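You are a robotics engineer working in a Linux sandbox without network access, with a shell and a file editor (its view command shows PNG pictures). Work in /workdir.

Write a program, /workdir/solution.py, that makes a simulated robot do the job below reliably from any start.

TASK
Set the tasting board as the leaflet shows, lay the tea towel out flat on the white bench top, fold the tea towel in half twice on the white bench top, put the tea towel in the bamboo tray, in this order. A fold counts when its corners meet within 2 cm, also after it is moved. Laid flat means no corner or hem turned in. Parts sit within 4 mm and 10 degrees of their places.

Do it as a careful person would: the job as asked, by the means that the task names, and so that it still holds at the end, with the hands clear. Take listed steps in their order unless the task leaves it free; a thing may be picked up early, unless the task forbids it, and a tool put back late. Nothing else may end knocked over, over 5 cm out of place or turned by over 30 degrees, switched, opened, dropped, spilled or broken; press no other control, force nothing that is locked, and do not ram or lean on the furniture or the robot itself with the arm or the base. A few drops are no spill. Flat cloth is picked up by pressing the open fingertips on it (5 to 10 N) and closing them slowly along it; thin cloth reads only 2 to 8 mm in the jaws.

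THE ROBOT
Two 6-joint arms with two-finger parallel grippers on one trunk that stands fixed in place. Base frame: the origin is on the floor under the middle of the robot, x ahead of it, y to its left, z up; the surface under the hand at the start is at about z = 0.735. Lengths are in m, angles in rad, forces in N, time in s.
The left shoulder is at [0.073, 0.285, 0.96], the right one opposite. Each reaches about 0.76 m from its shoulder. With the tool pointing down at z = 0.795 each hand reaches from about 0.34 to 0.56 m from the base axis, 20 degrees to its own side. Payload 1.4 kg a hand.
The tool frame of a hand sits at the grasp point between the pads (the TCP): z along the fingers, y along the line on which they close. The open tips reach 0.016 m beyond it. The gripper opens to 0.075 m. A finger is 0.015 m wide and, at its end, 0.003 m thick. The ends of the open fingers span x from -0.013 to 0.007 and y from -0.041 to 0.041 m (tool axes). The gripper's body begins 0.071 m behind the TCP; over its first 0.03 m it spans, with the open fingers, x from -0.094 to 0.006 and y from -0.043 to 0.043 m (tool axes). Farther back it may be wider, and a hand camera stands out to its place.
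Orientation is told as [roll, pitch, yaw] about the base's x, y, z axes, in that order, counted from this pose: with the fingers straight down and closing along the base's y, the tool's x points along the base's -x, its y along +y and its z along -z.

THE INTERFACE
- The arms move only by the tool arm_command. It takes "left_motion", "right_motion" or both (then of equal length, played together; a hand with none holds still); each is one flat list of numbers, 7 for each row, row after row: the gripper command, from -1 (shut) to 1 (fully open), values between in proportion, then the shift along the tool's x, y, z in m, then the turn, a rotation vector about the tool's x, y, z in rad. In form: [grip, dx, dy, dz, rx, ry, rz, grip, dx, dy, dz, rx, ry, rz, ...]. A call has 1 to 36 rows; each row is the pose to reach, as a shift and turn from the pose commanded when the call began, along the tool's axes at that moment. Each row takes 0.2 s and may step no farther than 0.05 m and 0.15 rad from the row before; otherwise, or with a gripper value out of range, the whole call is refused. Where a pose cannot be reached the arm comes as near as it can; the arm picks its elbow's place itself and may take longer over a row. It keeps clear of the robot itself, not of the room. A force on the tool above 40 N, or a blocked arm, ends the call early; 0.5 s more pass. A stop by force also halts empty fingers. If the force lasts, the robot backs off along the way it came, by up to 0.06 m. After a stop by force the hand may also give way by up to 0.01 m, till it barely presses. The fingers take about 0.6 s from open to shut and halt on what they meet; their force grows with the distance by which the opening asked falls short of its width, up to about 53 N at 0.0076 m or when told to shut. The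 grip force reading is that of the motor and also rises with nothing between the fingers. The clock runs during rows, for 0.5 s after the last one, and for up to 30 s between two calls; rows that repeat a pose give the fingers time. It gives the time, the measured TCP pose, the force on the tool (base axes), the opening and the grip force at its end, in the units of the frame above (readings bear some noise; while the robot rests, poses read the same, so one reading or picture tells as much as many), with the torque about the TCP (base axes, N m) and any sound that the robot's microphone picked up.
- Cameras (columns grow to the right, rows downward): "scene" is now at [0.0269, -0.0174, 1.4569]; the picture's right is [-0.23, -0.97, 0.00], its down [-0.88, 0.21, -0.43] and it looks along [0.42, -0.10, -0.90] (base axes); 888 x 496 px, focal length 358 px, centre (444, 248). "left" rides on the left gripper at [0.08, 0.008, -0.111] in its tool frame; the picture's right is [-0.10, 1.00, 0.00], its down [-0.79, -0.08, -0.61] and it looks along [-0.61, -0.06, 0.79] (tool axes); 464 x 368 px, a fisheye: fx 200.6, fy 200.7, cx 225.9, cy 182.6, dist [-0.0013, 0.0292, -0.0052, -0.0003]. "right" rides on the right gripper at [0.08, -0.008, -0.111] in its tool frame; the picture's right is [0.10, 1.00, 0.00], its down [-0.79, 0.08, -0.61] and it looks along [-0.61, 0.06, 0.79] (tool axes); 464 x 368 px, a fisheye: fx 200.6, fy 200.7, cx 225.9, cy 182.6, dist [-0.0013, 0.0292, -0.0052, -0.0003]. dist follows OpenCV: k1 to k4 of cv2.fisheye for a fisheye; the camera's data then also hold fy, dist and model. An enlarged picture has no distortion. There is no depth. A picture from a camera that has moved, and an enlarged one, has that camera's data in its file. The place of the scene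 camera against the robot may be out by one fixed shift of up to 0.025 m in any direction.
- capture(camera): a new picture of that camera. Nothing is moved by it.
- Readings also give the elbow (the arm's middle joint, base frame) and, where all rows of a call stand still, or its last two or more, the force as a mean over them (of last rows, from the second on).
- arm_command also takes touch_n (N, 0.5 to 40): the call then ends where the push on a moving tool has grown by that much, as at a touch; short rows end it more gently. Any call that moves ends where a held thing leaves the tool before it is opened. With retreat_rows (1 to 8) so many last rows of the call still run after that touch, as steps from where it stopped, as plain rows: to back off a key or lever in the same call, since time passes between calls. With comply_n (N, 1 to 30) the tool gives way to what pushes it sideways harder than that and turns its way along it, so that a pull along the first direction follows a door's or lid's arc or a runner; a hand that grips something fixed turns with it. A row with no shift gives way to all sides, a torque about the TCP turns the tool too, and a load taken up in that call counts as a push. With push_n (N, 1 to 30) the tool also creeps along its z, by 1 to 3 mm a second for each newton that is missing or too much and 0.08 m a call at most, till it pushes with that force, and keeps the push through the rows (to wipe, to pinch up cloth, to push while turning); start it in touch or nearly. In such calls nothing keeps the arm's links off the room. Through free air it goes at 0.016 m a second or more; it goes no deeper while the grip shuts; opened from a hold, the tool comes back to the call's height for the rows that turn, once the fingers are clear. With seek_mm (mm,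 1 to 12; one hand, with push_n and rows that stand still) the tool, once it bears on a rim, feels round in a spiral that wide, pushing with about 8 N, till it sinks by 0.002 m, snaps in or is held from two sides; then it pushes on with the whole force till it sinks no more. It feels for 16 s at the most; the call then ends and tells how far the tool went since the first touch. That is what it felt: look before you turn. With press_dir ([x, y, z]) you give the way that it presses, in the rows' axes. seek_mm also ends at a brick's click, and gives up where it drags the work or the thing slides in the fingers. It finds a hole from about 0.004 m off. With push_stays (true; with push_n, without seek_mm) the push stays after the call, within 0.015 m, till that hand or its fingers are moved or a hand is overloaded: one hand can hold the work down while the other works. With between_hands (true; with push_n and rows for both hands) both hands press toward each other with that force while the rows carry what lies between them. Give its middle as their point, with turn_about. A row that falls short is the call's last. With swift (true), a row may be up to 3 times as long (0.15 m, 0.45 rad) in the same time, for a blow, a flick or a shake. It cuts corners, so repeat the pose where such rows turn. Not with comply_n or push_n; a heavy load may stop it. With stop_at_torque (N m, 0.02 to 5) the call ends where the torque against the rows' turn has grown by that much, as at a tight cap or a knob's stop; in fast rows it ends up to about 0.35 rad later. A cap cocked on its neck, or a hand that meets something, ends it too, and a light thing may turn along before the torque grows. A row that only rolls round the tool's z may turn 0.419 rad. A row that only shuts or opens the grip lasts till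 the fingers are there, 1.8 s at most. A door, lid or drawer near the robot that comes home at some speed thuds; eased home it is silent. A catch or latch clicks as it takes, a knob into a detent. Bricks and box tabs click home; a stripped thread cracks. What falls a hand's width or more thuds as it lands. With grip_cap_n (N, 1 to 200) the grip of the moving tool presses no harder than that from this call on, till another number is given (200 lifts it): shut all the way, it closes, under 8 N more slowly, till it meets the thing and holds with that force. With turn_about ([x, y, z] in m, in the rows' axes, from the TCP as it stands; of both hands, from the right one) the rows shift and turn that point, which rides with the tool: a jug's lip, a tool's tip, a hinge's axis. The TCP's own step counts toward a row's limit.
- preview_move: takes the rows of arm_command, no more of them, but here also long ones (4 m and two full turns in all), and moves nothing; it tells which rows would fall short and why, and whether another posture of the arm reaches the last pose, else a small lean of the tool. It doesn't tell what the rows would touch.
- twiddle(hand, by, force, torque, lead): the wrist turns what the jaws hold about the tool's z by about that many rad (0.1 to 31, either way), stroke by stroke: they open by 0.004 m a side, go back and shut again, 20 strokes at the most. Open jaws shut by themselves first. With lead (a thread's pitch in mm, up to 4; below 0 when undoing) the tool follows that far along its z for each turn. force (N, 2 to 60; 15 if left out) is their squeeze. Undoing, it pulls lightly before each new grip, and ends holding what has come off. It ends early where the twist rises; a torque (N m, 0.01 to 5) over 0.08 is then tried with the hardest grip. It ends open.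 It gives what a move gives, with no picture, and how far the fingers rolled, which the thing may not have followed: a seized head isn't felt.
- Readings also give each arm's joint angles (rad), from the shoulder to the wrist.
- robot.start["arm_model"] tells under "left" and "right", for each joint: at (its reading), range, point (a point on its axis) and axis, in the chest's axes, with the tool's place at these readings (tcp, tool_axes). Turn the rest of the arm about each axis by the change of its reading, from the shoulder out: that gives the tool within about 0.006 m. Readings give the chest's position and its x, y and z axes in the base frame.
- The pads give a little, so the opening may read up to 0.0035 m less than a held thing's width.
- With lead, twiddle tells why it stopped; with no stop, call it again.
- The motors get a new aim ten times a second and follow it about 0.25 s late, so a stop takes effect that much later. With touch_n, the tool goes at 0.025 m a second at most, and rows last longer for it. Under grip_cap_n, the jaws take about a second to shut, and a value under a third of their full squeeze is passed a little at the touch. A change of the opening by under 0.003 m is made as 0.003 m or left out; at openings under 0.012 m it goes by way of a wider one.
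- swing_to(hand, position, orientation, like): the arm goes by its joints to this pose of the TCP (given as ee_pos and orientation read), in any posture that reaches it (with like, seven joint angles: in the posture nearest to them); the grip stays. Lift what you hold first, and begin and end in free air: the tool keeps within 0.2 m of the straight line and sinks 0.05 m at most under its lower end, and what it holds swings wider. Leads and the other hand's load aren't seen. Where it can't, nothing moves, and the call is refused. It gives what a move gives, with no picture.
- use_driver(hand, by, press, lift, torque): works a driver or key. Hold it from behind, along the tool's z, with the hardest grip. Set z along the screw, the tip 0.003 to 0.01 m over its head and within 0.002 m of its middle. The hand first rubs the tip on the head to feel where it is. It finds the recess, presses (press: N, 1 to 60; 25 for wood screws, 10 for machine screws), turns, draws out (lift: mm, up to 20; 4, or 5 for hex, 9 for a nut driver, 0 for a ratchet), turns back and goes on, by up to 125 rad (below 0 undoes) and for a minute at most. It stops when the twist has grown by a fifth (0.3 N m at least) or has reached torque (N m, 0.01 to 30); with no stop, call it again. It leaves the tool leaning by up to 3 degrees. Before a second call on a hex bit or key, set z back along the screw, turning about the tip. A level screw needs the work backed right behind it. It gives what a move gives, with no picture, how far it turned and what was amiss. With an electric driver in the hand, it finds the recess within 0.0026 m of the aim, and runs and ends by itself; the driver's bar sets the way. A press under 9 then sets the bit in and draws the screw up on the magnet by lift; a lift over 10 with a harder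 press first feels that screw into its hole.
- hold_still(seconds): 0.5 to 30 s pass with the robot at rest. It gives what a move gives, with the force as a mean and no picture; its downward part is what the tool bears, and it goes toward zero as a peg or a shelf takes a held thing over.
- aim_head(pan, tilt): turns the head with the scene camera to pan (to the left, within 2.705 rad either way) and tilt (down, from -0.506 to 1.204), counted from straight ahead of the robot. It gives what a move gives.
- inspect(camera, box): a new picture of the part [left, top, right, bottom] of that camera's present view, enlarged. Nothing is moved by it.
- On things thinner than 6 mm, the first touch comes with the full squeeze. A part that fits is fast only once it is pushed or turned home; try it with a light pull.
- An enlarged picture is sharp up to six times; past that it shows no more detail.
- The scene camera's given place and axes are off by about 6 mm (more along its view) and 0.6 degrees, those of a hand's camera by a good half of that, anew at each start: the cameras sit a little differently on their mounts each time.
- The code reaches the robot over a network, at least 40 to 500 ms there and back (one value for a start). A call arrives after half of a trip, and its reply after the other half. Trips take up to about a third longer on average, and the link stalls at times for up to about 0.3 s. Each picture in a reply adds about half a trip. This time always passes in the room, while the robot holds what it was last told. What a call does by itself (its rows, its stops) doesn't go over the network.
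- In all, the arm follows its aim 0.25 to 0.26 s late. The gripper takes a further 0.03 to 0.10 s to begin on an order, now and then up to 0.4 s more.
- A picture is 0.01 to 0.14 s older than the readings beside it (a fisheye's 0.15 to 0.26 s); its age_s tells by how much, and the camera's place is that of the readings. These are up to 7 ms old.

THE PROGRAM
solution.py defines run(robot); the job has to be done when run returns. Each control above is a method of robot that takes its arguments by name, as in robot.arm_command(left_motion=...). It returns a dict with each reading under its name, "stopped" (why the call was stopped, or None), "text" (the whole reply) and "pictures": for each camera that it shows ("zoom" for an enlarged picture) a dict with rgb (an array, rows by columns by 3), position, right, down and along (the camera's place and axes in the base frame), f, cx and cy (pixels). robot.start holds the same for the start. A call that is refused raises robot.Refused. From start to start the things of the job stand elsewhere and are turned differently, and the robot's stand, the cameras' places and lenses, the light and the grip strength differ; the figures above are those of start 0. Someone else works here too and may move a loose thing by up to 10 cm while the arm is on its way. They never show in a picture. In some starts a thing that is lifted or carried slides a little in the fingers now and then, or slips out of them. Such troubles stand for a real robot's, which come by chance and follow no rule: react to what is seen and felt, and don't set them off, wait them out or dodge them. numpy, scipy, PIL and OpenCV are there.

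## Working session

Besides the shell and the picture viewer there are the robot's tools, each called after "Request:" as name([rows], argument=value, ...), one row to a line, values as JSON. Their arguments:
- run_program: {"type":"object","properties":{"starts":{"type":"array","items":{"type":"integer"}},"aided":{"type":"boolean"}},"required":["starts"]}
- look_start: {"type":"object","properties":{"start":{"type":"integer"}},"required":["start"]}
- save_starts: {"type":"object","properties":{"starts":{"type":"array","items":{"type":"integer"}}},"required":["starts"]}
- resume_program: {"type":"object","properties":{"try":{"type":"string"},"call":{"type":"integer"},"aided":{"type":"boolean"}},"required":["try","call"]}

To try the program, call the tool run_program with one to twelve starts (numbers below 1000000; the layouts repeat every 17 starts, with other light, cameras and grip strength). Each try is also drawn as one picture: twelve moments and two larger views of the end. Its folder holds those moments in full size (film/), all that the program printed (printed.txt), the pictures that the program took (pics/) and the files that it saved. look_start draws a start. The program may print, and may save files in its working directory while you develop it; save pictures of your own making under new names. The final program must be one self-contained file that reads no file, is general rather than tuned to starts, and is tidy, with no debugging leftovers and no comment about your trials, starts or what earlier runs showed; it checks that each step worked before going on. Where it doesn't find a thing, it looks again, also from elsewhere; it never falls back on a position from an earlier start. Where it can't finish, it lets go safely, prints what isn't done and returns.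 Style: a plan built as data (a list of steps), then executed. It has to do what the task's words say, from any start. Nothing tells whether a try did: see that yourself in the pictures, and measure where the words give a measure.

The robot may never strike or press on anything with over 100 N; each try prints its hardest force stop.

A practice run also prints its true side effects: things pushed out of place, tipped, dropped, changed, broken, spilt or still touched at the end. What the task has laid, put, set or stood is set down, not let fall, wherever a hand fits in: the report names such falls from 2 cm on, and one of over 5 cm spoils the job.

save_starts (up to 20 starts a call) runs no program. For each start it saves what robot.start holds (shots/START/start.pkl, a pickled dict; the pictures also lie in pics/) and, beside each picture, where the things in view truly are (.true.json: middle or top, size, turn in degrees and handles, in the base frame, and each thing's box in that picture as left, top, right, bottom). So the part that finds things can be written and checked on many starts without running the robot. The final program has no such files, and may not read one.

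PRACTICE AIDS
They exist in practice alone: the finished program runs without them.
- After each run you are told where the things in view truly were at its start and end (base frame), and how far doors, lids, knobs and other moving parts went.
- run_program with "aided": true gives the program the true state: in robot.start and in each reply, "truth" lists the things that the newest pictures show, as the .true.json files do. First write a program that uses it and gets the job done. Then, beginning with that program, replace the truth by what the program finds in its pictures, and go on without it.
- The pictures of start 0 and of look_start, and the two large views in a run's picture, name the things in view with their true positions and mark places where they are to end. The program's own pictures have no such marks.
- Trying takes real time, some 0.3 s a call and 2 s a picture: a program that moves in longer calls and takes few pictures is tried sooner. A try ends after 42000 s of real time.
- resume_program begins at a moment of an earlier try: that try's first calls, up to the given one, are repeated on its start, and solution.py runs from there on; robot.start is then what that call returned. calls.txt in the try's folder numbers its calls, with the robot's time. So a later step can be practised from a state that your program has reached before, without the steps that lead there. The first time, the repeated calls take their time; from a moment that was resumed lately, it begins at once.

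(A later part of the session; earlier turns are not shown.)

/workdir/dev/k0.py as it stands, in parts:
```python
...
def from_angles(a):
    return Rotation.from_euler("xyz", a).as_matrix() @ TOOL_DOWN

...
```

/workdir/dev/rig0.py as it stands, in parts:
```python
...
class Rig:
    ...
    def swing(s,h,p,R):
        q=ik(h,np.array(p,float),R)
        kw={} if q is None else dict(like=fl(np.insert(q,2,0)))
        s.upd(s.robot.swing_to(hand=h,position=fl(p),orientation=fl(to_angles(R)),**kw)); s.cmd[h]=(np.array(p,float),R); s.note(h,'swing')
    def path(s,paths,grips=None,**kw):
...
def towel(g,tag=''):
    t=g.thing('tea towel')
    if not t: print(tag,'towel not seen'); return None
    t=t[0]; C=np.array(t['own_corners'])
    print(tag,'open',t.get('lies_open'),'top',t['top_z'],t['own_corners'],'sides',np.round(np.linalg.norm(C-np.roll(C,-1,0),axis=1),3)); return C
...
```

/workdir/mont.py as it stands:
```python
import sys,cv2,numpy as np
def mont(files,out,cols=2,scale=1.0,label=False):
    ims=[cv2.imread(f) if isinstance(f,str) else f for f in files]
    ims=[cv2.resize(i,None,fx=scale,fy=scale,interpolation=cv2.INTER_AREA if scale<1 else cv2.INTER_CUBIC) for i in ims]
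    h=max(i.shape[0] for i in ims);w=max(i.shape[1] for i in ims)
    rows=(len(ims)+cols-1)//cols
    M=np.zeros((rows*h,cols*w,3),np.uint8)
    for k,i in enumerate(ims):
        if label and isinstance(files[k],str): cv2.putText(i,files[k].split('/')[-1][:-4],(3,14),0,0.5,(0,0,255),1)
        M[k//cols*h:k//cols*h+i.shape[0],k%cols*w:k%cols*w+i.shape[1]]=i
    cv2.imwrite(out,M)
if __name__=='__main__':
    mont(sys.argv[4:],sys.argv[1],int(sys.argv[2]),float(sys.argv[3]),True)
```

View /workdir/pics/a.png

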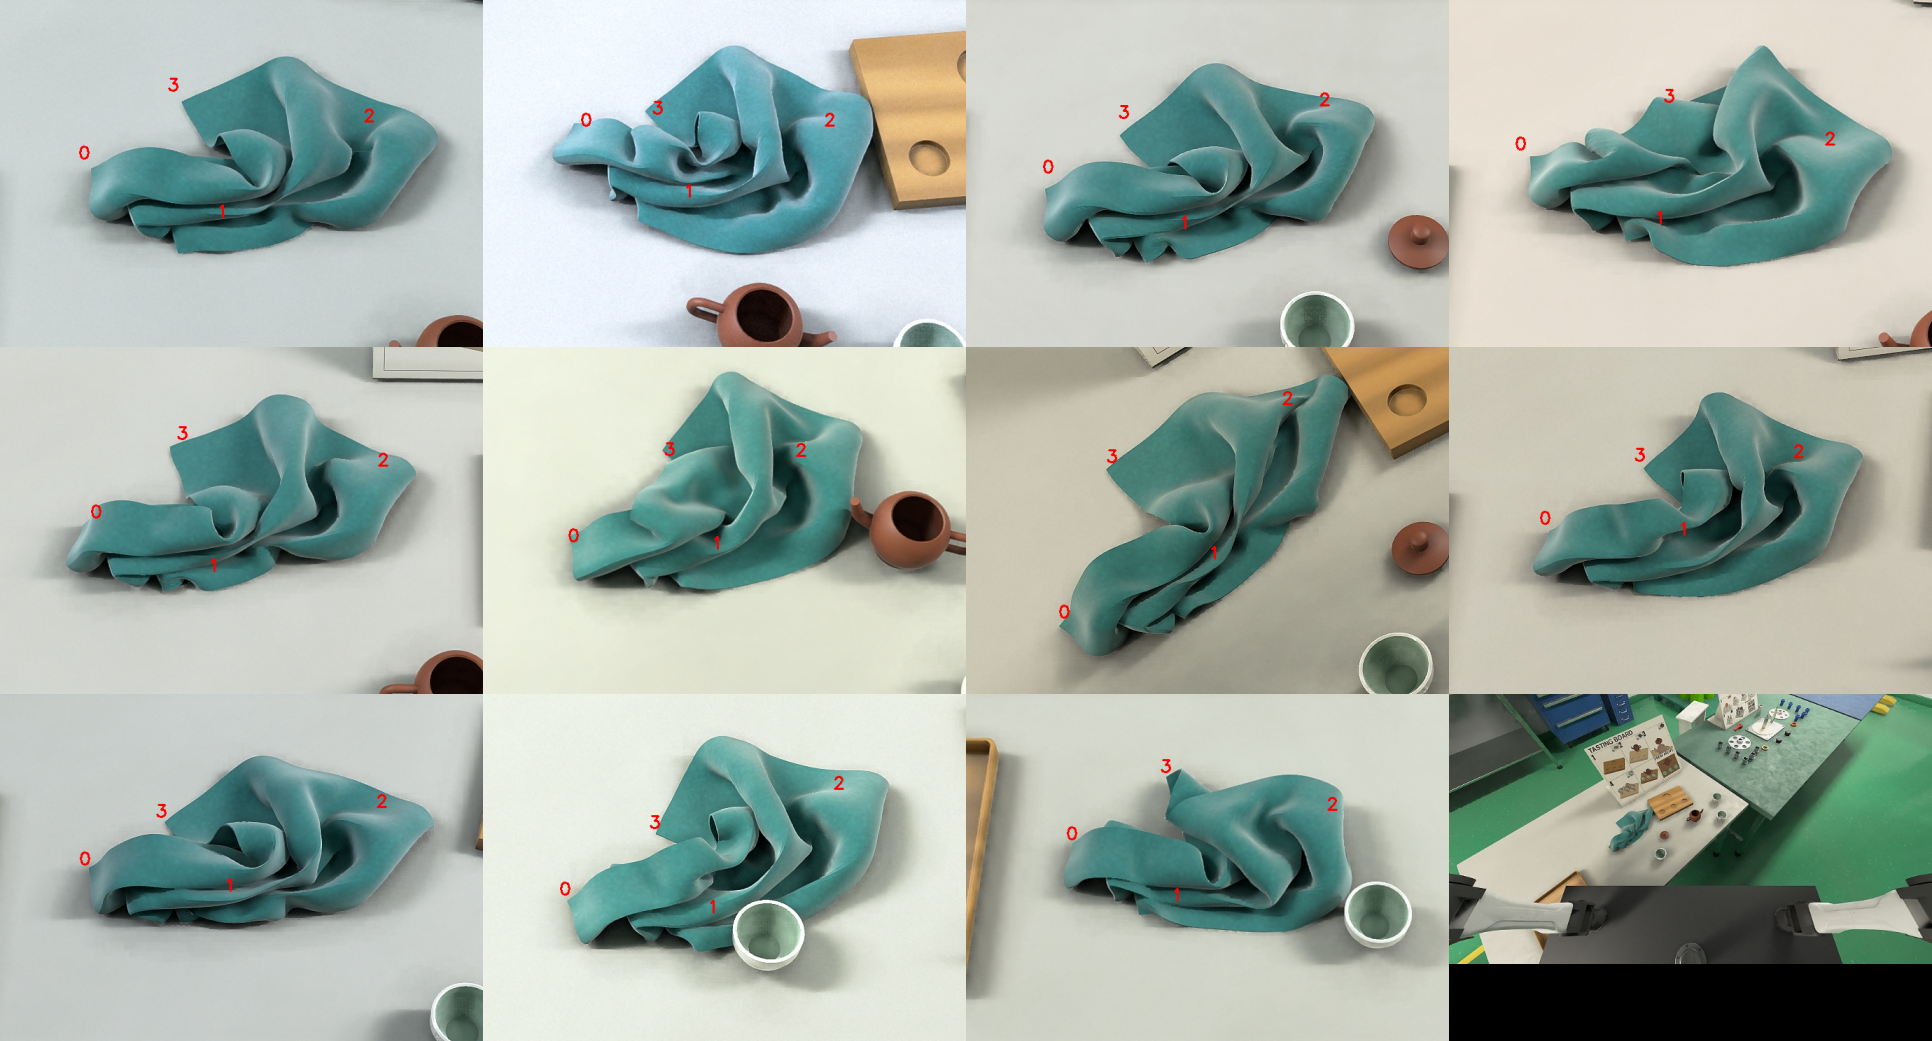

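```bash
mkdir -p /workdir/src; cd /workdir/src; cat > a_base.py <<'EOF'
"""Sets the tasting board, then spreads, folds and puts away the tea towel."""
import itertools
import math
import re
from collections import namedtuple

import cv2
import numpy as np
from scipy import ndimage
from scipy.spatial.transform import Rotation

# ---------------------------------------------------------------- geometry

UP = np.array([0.0, 0.0, 1.0])
TOOL_DOWN = np.diag([-1.0, 1.0, -1.0])
BENCH_Z = 0.735


class Trouble(Exception):
    """A step can't go on as it is."""


class Pose(namedtuple("Pose", "p R")):
    """A place and axes; a @ b chains two poses, a(points) maps points."""

    def __matmul__(self, other):
        return Pose(self.p + self.R @ other.p, self.R @ other.R)

    def __call__(self, points):
        return np.asarray(points, float) @ self.R.T + self.p

    def inverse(self):
        return Pose(-self.R.T @ self.p, self.R.T)

    def shifted(self, by):
        return Pose(self.p + by, self.R)

    def at_height(self, z):
        return Pose(at(self.p, z), self.R)

    def toward(self, other, share):
        return Pose(self.p + share * (other.p - self.p), self.R @ rot(share * rotvec(self.R.T @ other.R)))

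    @property
    def yaw(self):
        return bearing(self.R[:, 0])


def norm(v):
    return np.linalg.norm(v, axis=-1)


def unit(v):
    v = np.asarray(v, float)
    return v / np.maximum(norm(v), 1e-12)[..., None]


def at(xy, z):
    return np.array([xy[0], xy[1], z], float)


def lifted(xy, z):
    xy = np.asarray(xy, float)[..., :2]
    return np.concatenate([xy, np.broadcast_to(z, xy.shape[:-1])[..., None]], -1)


def rot(v):
    return cv2.Rodrigues(np.asarray(v, float))[0]


def rotvec(R):
    return Rotation.from_matrix(R).as_rotvec()


def turn_between(a, b):
    """The smallest rotation that takes direction a to direction b."""
    axis = np.cross(a, b)
    return rot(unit(axis) * math.atan2(norm(axis), a @ b))


def wrap(angle):
    return (angle + np.pi) % (2 * np.pi) - np.pi


def heading(angle):
    return np.stack([np.cos(angle), np.sin(angle)], -1)


def bearing(v):
    return math.atan2(v[1], v[0])


def across(v):
    return np.array([-v[1], v[0]])


def upright(p, yaw=0.0):
    return Pose(np.asarray(p, float), rot(UP * yaw))


def tool_axes(yaw, lean=0.0, roll=0.0):
    """Fingers down, then leaning forward toward the heading yaw."""
    return rot(UP * yaw) @ rot([0, -lean, 0]) @ rot([roll, 0, 0]) @ TOOL_DOWN


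def floats(values):
    return [float(v) for v in values]
EOF
cat > c_view.py <<'EOF'
# ---------------------------------------------------------------- pictures

class View:
    """A picture with its camera's data and white-balanced colour measures."""

    def __init__(self, picture, white=None):
        self.rgb = np.asarray(picture["rgb"], np.float32)
        axes = np.array([picture["right"], picture["down"], picture["along"]], float).T
        self.pose = Pose(np.array(picture["position"], float), Rotation.from_matrix(axes).as_matrix())
        self.focal = np.array([picture["f"], picture.get("fy", picture["f"])])
        self.centre = np.array([picture["cx"], picture["cy"]]) - 0.5
        self.dist = picture.get("dist") if picture.get("model") == "fisheye" else None
        self.size = np.array(self.rgb.shape[1::-1])
        self.white = self.bench_colour() if white is None else white
        self.rgb /= self.white
        r, g, b = np.moveaxis(self.rgb, -1, 0)
        total = r + g + b + 0.08
        self.light = total / 3
        self.warm = (r - b) / total
        self.red = (r - g) / total
        self.green = (g - r) / total
        self.teal = ((g + b) / 2 - r) / total

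    def bench_colour(self):
        """The colour of the bright, nearly grey part of the picture."""
        px = cv2.blur(self.rgb, (3, 3))[::3, ::3].reshape(-1, 3)
        top, low = px.max(1), px.min(1)
        px = px[(low > 0.74 * top) & (top > 90) & (top < 250)]
        if len(px) < 50:
            return np.full(3, 200.0, np.float32)
        total = px.sum(1)
        level = np.percentile(total, 70)
        bright = px[total >= np.percentile(total, 40)]
        return (np.median(bright / bright.sum(1, keepdims=True), 0) * level).astype(np.float32)

    def project(self, points):
        c = (np.asarray(points, float) - self.pose.p) @ self.pose.R
        if self.dist is None:
            return self.centre + self.focal * c[..., :2] / np.maximum(c[..., 2:], 1e-3)
        r = np.maximum(norm(c[..., :2]), 1e-9)
        return self.centre + self.focal * c[..., :2] * (self.bend(np.arctan2(r, c[..., 2])) / r)[..., None]

    def bend(self, t):
        return t * (1 + sum(k * t ** (2 * i + 2) for i, k in enumerate(self.dist)))

    def rays(self, pixels):
        xy = (np.asarray(pixels, float) - self.centre) / self.focal
        if self.dist is not None:
            r = np.maximum(norm(xy), 1e-9)
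            t = r
            for _ in range(6):
                t = t - (self.bend(t) - r) * 0.9
            return lifted(xy * (np.sin(t) / r)[..., None], np.cos(t)) @ self.pose.R.T
        return unit(lifted(xy, 1.0)) @ self.pose.R.T

    def on_level(self, pixels, z):
        d = self.rays(pixels)
        return self.pose.p + d * ((z - self.pose.p[2]) / np.minimum(d[..., 2:], -1e-3))

    def shows(self, pixels, margin=2):
        inside = np.all((pixels >= margin) & (pixels <= self.size - 1 - margin), -1)
        if self.dist is not None:
            inside &= norm((pixels - self.centre) / self.focal) < 1.08
        return inside

    def box_round(self, points):
        uv = self.project(points)
        low = np.clip(uv.min(0), 0, self.size - 12)
        return floats([*low, *np.clip(uv.max(0), low + 10, self.size)])


def sample(image, pixels):
    """Bilinear values of an image at an array of pixel places."""
    uv = np.asarray(pixels, np.float32)
    flat = uv if uv.ndim == 3 else uv.reshape(1, -1, 2)
    values = cv2.remap(np.asarray(image, np.float32), flat, None, cv2.INTER_LINEAR, borderMode=cv2.BORDER_REPLICATE)
    return values.reshape(uv.shape[:-1] + image.shape[2:])


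class Chart:
    """A square grid on a level plane, onto which pictures are drawn as seen from above."""

    def __init__(self, middle, half, cell, z=BENCH_Z):
        self.cell, self.z = cell, z
        self.origin = np.asarray(middle[:2], float) - half
        steps = np.arange(int(2 * half / cell) + 1)
        self.shape = (len(steps), len(steps))
        self.points = lifted(self.place(np.stack(np.meshgrid(steps, steps), -1)), z)

    def place(self, cells):
        return self.origin + self.cell * np.asarray(cells, float)

    def cells(self, points):
        return (np.asarray(points, float)[..., :2] - self.origin) / self.cell

    def draw(self, view, image):
        uv = view.project(self.points)
        values = sample(image, uv)
        values[~view.shows(uv, 0)] = 0
        return values

    def read(self, image, points):
        return sample(image, self.cells(points))


def blobs(mask, least):
    """The connected parts of a mask with at least so many cells, the largest first."""
    count, labels, stats, _ = cv2.connectedComponentsWithStats(mask.astype(np.uint8), connectivity=4)
    order = sorted(range(1, count), key=lambda k: -stats[k, 4])
    return [labels == k for k in order if stats[k, 4] >= least]


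def outline(mask):
    contours = cv2.findContours(mask.astype(np.uint8), cv2.RETR_EXTERNAL, cv2.CHAIN_APPROX_NONE)[0]
    return max(contours, key=cv2.contourArea)[:, 0].astype(float)


def disc(radius):
    return cv2.getStructuringElement(cv2.MORPH_ELLIPSE, (2 * int(radius) + 1,) * 2)


def opened(mask, radius):
    return cv2.morphologyEx(mask.astype(np.uint8), cv2.MORPH_OPEN, disc(radius)) > 0


def closed(mask, radius):
    return cv2.morphologyEx(mask.astype(np.uint8), cv2.MORPH_CLOSE, disc(radius)) > 0


def grown(mask, radius):
    return cv2.dilate(mask.astype(np.uint8), disc(radius)) > 0


# A stretch of a thing's edges, in its own axes: points, their tangents, directions from inside to
# outside, the picture measure that falls across the edge, and the least fall that counts.
Edge = namedtuple("Edge", "points along outward measure fall")
Fit = namedtuple("Fit", "pose share")


def ring(radius, z, measure, fall, middle=(0.0, 0.0), count=48):
    angles = np.arange(count) * 2 * np.pi / count
    out = lifted(heading(angles), 0.0)
    return Edge(at(middle, z) + radius * out, np.cross(UP, out), out, measure, fall)


def find_edge(view, pose, edge, reach, hidden):
    """Looks across an edge for its place in the picture: (points, pixel normals, pixels, number in view)."""
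    points = pose(edge.points)
    uv = view.project(points)
    tangent = view.project(points + 1e-4 * edge.along @ pose.R.T) - uv
    normal = unit(tangent[:, ::-1] * [1, -1])
    outward = view.project(points + 1e-4 * edge.outward @ pose.R.T) - uv
    normal *= np.where(np.sum(normal * outward, 1) < 0, -1, 1)[:, None]
    scale = view.focal[0] / norm(pose.p - view.pose.p)
    span = max(reach * scale, 2.0)
    pace = max(0.5, span / 24)
    blur = max(0.8, span / 10, 0.00016 * scale) / pace
    pad = int(3 * blur) + 1
    offsets = np.arange(-int(span / pace) - pad, int(span / pace) + pad + 1) * pace
    lines = uv[:, None] + offsets[None, :, None] * normal[:, None]
    image = getattr(view, edge.measure.lstrip("-")) * (-1 if edge.measure[0] == "-" else 1)
    profile = sum(sample(image, lines + side * unit(tangent)[:, None]) for side in (-1.2, 0, 1.2)) / 3
    fall = -ndimage.gaussian_filter1d(profile, blur, axis=1, order=1) * blur * 2.5
    usable = view.shows(lines)
    if hidden is not None:
        usable &= sample(hidden, lines) < 0.01
    usable = ndimage.minimum_filter1d(usable, 2 * pad - 1, axis=1)
    peak = (fall >= np.roll(fall, 1, 1)) & (fall > np.roll(fall, -1, 1)) & usable & (np.abs(offsets) <= span)
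    score = np.where(peak & (fall > edge.fall), fall * (1 - 0.5 * (offsets / span) ** 2), 0)
    rows = np.flatnonzero(score.max(1) > 0)
    k = score.argmax(1)[rows]
    before, best, after = fall[rows, k - 1], fall[rows, k], fall[rows, k + 1]
    offset = offsets[k] + pace * 0.5 * (before - after) / np.minimum(before - 2 * best + after, -1e-9)
    in_view = usable[:, len(offsets) // 2].sum()
    return edge.points[rows], normal[rows], uv[rows] + offset[:, None] * normal[rows], in_view


def fit_pose(views, edges_of, guess, slack, reaches, hidden=None):
    """Moves a thing's pose till its edges lie on those in the pictures.

    slack: how far the guess may be out (shift along, then turn about the base's axes).
    reaches: how far to look for the edges in each round. share: the part of them that fitted."""
    slack = np.maximum(np.asarray(slack, float), 1e-7)
    hidden = hidden or [None] * len(views)
    x, share = np.zeros(6), 0.0

    def moved(x):
        return Pose(guess.p + x[:3], rot(x[3:]) @ guess.R)

    for reach in reaches:
        pose = moved(x)
        found = [(view, *find_edge(view, pose, edge, reach, mask))
                 for view, mask in zip(views, hidden) for edge in edges_of(pose.inverse()(view.pose.p), reach)]
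        if sum(len(f[1]) for f in found) < 10:
            return Fit(pose, 0.0)

        def misses(x):
            pose = moved(x)
            return np.concatenate([np.sum((view.project(pose(points)) - pixels) * normals, 1)
                                   * norm(pose(points) - view.pose.p) / view.focal[0]
                                   for view, points, normals, pixels, _ in found])

        noise = max(0.00012, reach / 12)
        for width in (4, 2, 1, 1):
            miss = misses(x)
            slope = np.stack([(misses(x + 1e-5 * e) - miss) / 1e-5 for e in np.eye(6)], 1)
            weight = 0.2 / (1 + (miss / (2 * width * noise)) ** 2) ** 2 / noise ** 2
            x = x - np.linalg.solve(slope.T @ (slope * weight[:, None]) + np.diag(slack ** -2),
                                    slope.T @ (weight * miss) + x / slack ** 2)
        close = max(0.0005, 0.7 * norm(guess.p - views[0].pose.p) / views[0].focal[0])
        share = np.sum(np.abs(misses(x)) < close) / max(sum(f[4] for f in found), 20)
    return Fit(moved(x), min(share, 1.0))
EOF
cd ..; cat > dev/lib.py <<'EOF'
import glob as _g
for _f in sorted(_g.glob('/workdir/src/*.py')):
    exec(compile(open(_f).read(),_f,'exec'))
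import pickle,sys,glob
sys.path.insert(0,'/workdir')
from mont import mont
np.set_printoptions(precision=4,suppress=True,linewidth=170)
def bgr(v): return np.clip(v.rgb[...,::-1]*200,0,255).astype(np.uint8).copy()
def dots(im,uv,c=(0,0,255),r=1):
    for p in np.asarray(uv).reshape(-1,2):
        if np.all(np.abs(p)<5000): cv2.circle(im,(int(round(p[0]*16)),int(round(p[1]*16))),int(r*16),c,-1,cv2.LINE_AA,4)
    return im
def tr(e,name): return [t for t in e['truth'] if t['name']==name and 'centre' in t]
EOF
cat > dev/t1.py <<'EOF'
from lib import *
def box_edges(eye,L=0.1,W=0.075,H=0.016):
    out=[]
    for n,half,length in (((1,0),L,W),((-1,0),L,W),((0,1),W,L),((0,-1),W,L)):
        n=at(n,0.); t=np.cross(UP,n); z=-H if eye@n>half else 0
        s=np.linspace(-length+0.006,length-0.006,30)
        out.append(Edge(n*half+s[:,None]*t+UP*z,np.tile(t,(30,1)),np.tile(n,(30,1)),'warm',0.03))
    return out
acc=[]
for d in sorted(glob.glob('../runs/008_*')):
    L=pickle.load(open(d+'/log.pkl','rb'))
    if not L: continue
    b=tr(L[0],'tasting board')[0]; full=View(L[0]['pic']); v=View(L[1]['pic'],full.white)
    g=upright(at(b['centre'],0.751),np.radians(b['yaw']))
    f=fit_pose([v],lambda e,r:box_edges(e),g,[.03,.03,.03,.02,.02,.1],[.02,.01,.004,.002,.001])
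    print(d[-7:],full.white,(f.pose.p-g.p)*1e3,np.degrees(rotvec(f.pose.R@g.R.T)),round(f.share,2))
    c=Chart((0,0),0.11,0.00025,0); P=f.pose(c.points); acc.append(sample(v.rgb,v.project(P)))
im=np.clip(np.mean(acc,0)[...,::-1]*220,0,255).astype(np.uint8); cv2.imwrite('../pics/a.png',im)
g=np.mean(acc,0).sum(2)
for m,r in (((-0.068,-0.04),.016),((0,-0.04),.016),((0.068,-0.04),.016),((0,0.035),.021)):
    m=np.array(m)
    for it in range(3):
        a=np.arange(90)*np.pi/45; rr=np.arange(r-0.006,r+0.006,0.0001)
        pr=c.read(g,m+heading(a)[:,None]*rr[None,:,None]); k=ndimage.gaussian_filter1d(pr,3,axis=1,order=1).argmax(1); R=rr[k]
        A=np.c_[np.ones(90),heading(a)]; w=np.ones(90)
        for j in range(5):
            x=np.linalg.lstsq(A*w[:,None],R*w,rcond=None)[0]; w=1/(1+((R-A@x)/0.0003)**2)
        m=m+x[1:]; r=x[0]
    print(m,r,np.median(abs(R-A@x)))
EOF
cd dev; python3 t1.py
```

```text
start17 [204.8415 213.3488 213.0652] [ -6.3436 -11.6709 -12.4653] [-0.0811  0.2944 -0.9168] 1.0
start18 [208.4679 218.2068 226.9938] [ 11.9711   1.8126 -14.0396] [-0.1453  0.0653  0.1828] 0.92
start19 [209.2027 211.2977 203.8251] [  0.2816  -1.2922 -22.1064] [-0.1617  0.5991 -0.3483] 1.0
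start20 [230.7178 222.2794 210.5801] [  8.2988  -5.6582 -19.7915] [-0.391   0.2931  0.0868] 1.0
start22 [212.9149 215.3564 210.1151] [  1.9901   6.787  -18.2951] [0.4826 0.3475 0.0696] 1.0
start24 [224.7113 228.078  210.2703] [ 12.9165  -2.8013 -11.602 ] [-0.3262 -0.1625  0.5441] 1.0
start25 [199.8074 196.0845 178.7314] [-3.2047  1.02   -5.6599] [-0.2822  0.0243  0.4986] 0.92
start27 [206.507  203.0147 188.0434] [ -1.3089  -8.9899 -12.8327] [-0.1076  0.3877 -0.7792] 0.99
start28 [204.4605 209.5472 207.358 ] [  3.9119  -7.1463 -16.5585] [ 0.2552  0.1839 -0.7417] 1.0
start30 [215.7411 220.0959 208.0049] [  5.7057  -7.4982 -13.1008] [-0.4158  0.3695 -0.2365] 1.0
start32 [213.7632 218.0247 207.56  ] [  3.3491  -4.6315 -21.1722] [ 0.2495  0.0982 -0.7028] 1.0
[-0.0674 -0.0405] 0.01578438116366983 8.602085336963106e-06
[-0.0001 -0.0406] 0.015798457236045733 5.780969717813361e-06
[ 0.0671 -0.0406] 0.01580262588054286 9.220152445849061e-05
[-0.     0.036] 0.02280776852733474 9.053918206798975e-05
```

```bash
cd /workdir; cat > src/d_things.py <<'EOF'
# ---------------------------------------------------------------- the things

# The board's own axes: origin in the middle of its top, the cup row on the -y side.
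BOARD_HALF, BOARD_THICK = np.array([0.1, 0.075]), 0.016
BOARD_Z = BENCH_Z + BOARD_THICK
POT_SEAT = np.array([0.0, 0.036])
CUP_SEATS = np.array([[-0.0673, -0.0405], [0.0, -0.0405], [0.0673, -0.0405]])
POT_SEAT_RADIUS, CUP_SEAT_RADIUS = 0.0228, 0.0158
TRAY_HALF, TRAY_RIM_Z, TRAY_FLOOR_Z = 0.1075, BENCH_Z + 0.022, BENCH_Z + 0.004


def slab_edges(eye, half, thick, corner=0.006):
    """The outline of a wooden slab whose top is at its origin."""
    edges = []
    for axis, sign in itertools.product((0, 1), (-1, 1)):
        out = sign * np.eye(3)[axis]
        along = np.cross(UP, out)
        foot = -thick if eye @ out > half[axis] else 0.0
        run = np.linspace(-1, 1, 30)[:, None] * (half[1 - axis] - corner)
        edges.append(Edge(out * half[axis] + run * along + UP * foot,
                          np.tile(along, (30, 1)), np.tile(out, (30, 1)), "warm", 0.03))
    return edges


def board_edges(eye, reach):
    edges = slab_edges(eye, BOARD_HALF, BOARD_THICK)
    if reach < 0.005:
        edges.append(ring(POT_SEAT_RADIUS, 0.0, "-light", 0.012, POT_SEAT))
        edges += [ring(CUP_SEAT_RADIUS, 0.0, "-light", 0.012, seat, 36) for seat in CUP_SEATS]
    return edges
EOF
cat > dev/t2.py <<'EOF'
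from lib import *
from k0 import from_angles
ims=[]
for d in sorted(glob.glob('../runs/008_*')):
    L=pickle.load(open(d+'/log.pkl','rb'))
    if not L: continue
    for i,e in enumerate(L):
        if e['cam']=='scene' or e['pic'].get('model')!='fisheye': continue
        b=tr(e,'tasting board')[0]; h=e['cam']; v=View(e['pic']); z=View(L[i+1]['pic'])
        g=upright(at(b['centre'],0.751),np.radians(b['yaw']))
        tool=Pose(np.array(e['state'][h+'_ee_pos']),from_angles(e['state'][h+'_orientation']))
        out=[]
        for vs in ([v],[z]):
            f=fit_pose(vs,board_edges,g,[.01,.01,.01,.08,.08,.08],[.02,.012,.006,.003,.002,.001],[(x.light<0.25).astype(np.float32) for x in vs])
            true=g@f.pose.inverse()@tool
            out.append(f"{np.round((true.p-tool.p)*1e3,1)} {np.round(np.degrees(tool.R.T@rotvec(true.R@tool.R.T)),1)} {f.share:.2f}")
            if len(ims)<8 and i%4==0:
                im=bgr(vs[0])
                for ed in board_edges(f.pose.inverse()(v.pose.p),0.001): dots(im,vs[0].project(f.pose(ed.points)))
                ims.append(im)
        print(d[-2:],h[0],np.round(e['state'][h+'_orientation'],1),' | '.join(out))
mont(ims,'../pics/a.png',4,1)
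EOF
cd dev; python3 t2.py | cut -c1-130 | head -36
```

```text
17 r [-0.  -0.2  0.3] [-3.5 -0.9  2.3] [ 0.3 -2.3 -0.8] 1.00 | [-2.8 -1.3  2.1] [-0.  -2.  -0.8] 0.83
17 r [ 0.  -0.2 -0.3] [-2.6  0.9  2. ] [-1.3 -1.9 -0.6] 0.97 | [-2.2  0.7  1.2] [-1.2 -1.8 -0.7] 0.90
17 r [-0.  -0.2  0.4] [-2.3 -2.   1.2] [ 0.5 -1.9 -0.8] 0.95 | [-1.6 -2.2  0.6] [ 0.4 -1.7 -0.8] 0.93
17 r [ 0.  -0.1 -0. ] [-3.3 -2.2  0.8] [-0.4 -2.3 -0.4] 0.85 | [-7.4 -3.6  0.7] [-0.8 -3.3 -0.5] 0.45
17 r [ 0.  -0.6 -0.2] [-4.4 -2.2  3.2] [-1.  -2.1 -0.3] 0.96 | [-3.5 -2.4  3. ] [-0.9 -1.8 -0.3] 0.99
18 r [-0.  -0.4 -0.7] [-9.1  5.9  6.9] [0.5 1.2 1.1] 0.98 | [-8.1  5.5  6. ] [0.7 1.2 1.2] 0.89
18 r [-0.  -0.5 -0.6] [-9.9  6.8  3.5] [0.6 1.8 1.5] 0.88 | [-9.2  6.7  3.7] [0.3 1.5 1.4] 0.98
18 r [-0.  -0.5 -0. ] [-11.1   1.3   3.5] [-0.6  1.3  2.1] 0.88 | [-10.9   1.3   3.1] [-0.6  1.7  2. ] 0.95
18 r [ 0.  -0.3 -0.9] [-6.7  8.3  8.2] [0.1 1.4 1.3] 0.96 | [-5.9  8.1  7.7] [0.4 1.3 1.4] 0.88
18 r [-0.  -0.4 -0.4] [-10.4   2.    5.8] [0.  1.4 1.8] 0.98 | [-9.9  1.8  5. ] [0.2 1.5 1.8] 0.95
19 r [-0.  -0.5  0.5] [-8.1 -5.5 13.3] [ 1.  -3.4 -5.4] 0.94 | [-13.   -4.7  12.1] [ 1.9 -4.7 -5.8] 0.34
19 r [ 0.  -0.6 -0.2] [-9.9  0.3 12.3] [-1.2 -3.3 -4.9] 0.92 | [-9.9  0.4 12.7] [-1.  -3.1 -4.8] 0.99
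19 r [ 0.  -0.6 -0.6] [-10.6   1.   12.3] [-2.1 -2.8 -3.9] 0.95 | [-9.9  0.9 12.3] [-2.  -2.5 -3.9] 0.98
19 r [-0.  -0.5  0.1] [-9.4 -3.4 13.7] [-0.2 -3.4 -4.7] 1.00 | [-8.6 -3.6 13.1] [-0.3 -3.3 -4.8] 0.99
19 r [-0.  -0.4 -0.5] [-9.6  3.2 10.3] [-2.  -2.7 -4.6] 0.88 | [-9.   2.5 11.7] [-2.  -2.6 -4.5] 0.98
20 r [ 0.  -0.1 -0.5] [ 3.6 -4.5  1.3] [-2.5 -0.1  4.6] 0.87 | [-1.3 -4.1  0.8] [-3.3 -1.2  4.5] 0.44
20 r [ 0.  -0.5  0.7] [ 1.  -1.9  3.7] [-0.5 -1.8  4.3] 0.99 | [ 1.1 -1.4  3.2] [-0.8 -1.8  4.1] 0.98
20 r [ 0.  -0.2 -0.7] [ 3.8 -5.6  1.5] [-2.2  0.8  4.4] 0.98 | [ 4.1 -5.8  1.3] [-2.1  1.1  4.4] 0.92
20 r [-0.  -0.2  0.3] [ 2.8 -1.6  0.9] [-1.5 -1.3  4.6] 1.00 | [ 3.  -2.2  0.1] [-1.8 -1.4  4.5] 0.86
20 r [-0.  -0.2  0.3] [3.1 1.4 1.3] [-1.8 -1.3  4.1] 0.94 | [3.  1.2 0.1] [-1.9 -1.1  4.1] 0.98
22 r [ 0.  -0.3 -0.2] [-12.8  -3.    2.7] [0.4 3.5 2. ] 0.99 | [-10.8  -4.2   3.1] [0.4 3.6 2.2] 0.93
22 r [-0.  -0.4  0.5] [-10.4 -13.7   1.1] [-1.2  3.3  2.9] 0.88 | [-14.7 -13.6   0.5] [-0.6  2.2  2.8] 0.51
22 r [ 0.  -0.5 -0.5] [-10.6  -3.8  -1.6] [1.6 3.1 1.2] 0.98 | [-10.1  -4.   -1.9] [1.8 3.3 1.3] 0.99
22 r [ 0.  -0.6 -0.2] [-11.2  -8.   -3.6] [1.4 3.5 1.5] 0.98 | [-10.2  -7.8  -4.3] [1.2 3.6 1.3] 1.00
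24 r [-0.  -0.3  0.3] [-5.4  0.   4.6] [ 1.2 -1.5  1.3] 0.93 | [-4.4 -0.1  3.8] [ 1.1 -1.3  1.3] 0.78
24 r [ 0.  -0.2 -0.8] [-1.   1.7  5.2] [-0.5 -1.6  1.4] 0.93 | [-0.7  1.5  4.6] [-0.4 -1.5  1.5] 0.90
24 r [-0.  -0.5 -0.4] [-3.7  3.4  5.5] [ 0.3 -1.7  1.4] 1.00 | [-3.1  3.4  5.2] [ 0.4 -1.5  1.3] 1.00
24 r [-0.  -0.2  0.2] [-4.6  0.2  5.2] [ 1.1 -1.7  1.4] 0.93 | [-3.8  0.3  4.5] [ 1.1 -1.4  1.4] 0.81
24 r [ 0.  -0.5 -0.2] [-3.8  3.1  6. ] [ 0.4 -1.8  1.2] 1.00 | [-3.7  2.6  5.7] [ 0.5 -1.5  1.3] 0.88
25 l [ 0.  -0.6 -1.1] [-1.   3.   0.3] [-0.2 -0.7  1.2] 0.93 | [-0.9  2.5  0.1] [-0.1 -0.5  1.3] 0.95
25 l [-0.  -0.6 -0.6] [-1.8  1.9  0.2] [ 0.1 -0.8  1.1] 0.94 | [-1.4  1.4 -0.2] [ 0.1 -0.6  1.1] 0.87
25 l [-0.  -0.5  0.1] [-2.6  0.3 -1. ] [ 0.4 -1.1  1. ] 0.90 | [-2.2  0.2 -1.4] [ 0.5 -0.8  1. ] 0.93
25 l [-0.  -0.5 -0.1] [-3.3 -1.5 -1.1] [ 0.3 -1.1  1.3] 0.90 | [-3.  -1.6 -1.2] [ 0.3 -0.9  1.3] 0.92
27 r [ 0.  -0.2  0.2] [-2.5  1.  10.9] [-1.1 -4.3 -2.7] 0.88 | [-1.9  0.9 10.3] [-1.2 -4.3 -2.8] 0.98
27 r [-0.  -0.3  0.9] [ 0.6  2.8 12.7] [ 2.5 -3.8 -3.7] 0.98 | [ 0.9  2.9 12.2] [ 2.6 -3.8 -3.8] 0.90
27 r [ 0.  -0.5 -0.4] [-5.2 -0.6 14.3] [-2.7 -3.4 -1.9] 0.90 | [-5.5 -0.8 14.3] [-2.6 -3.3 -1.8] 1.00
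```

```bash
cd /workdir; ls . dev src runs; wc -l src/* dev/*.py
```

```text
.:
dev
mont.py
pics
runs
shots
solution.py
src
start0

dev:
__pycache__
collect1.py
fitk.py
k0.py
lib.py
rig0.py
t1.py
t2.py

runs:
002_start0
003_start0
004_start3
005_start9
006_start10
006_start14
006_start9
007_start2
008_start17
008_start18
008_start19
008_start20
008_start22
008_start24
008_start25
008_start27
008_start28
008_start30
008_start32
008_start33

src:
a_base.py
c_view.py
d_things.py
  107 src/a_base.py
  212 src/c_view.py
   30 src/d_things.py
   32 dev/collect1.py
   13 dev/fitk.py
   57 dev/k0.py
   13 dev/lib.py
   96 dev/rig0.py
   29 dev/t1.py
   22 dev/t2.py
  611 total
```

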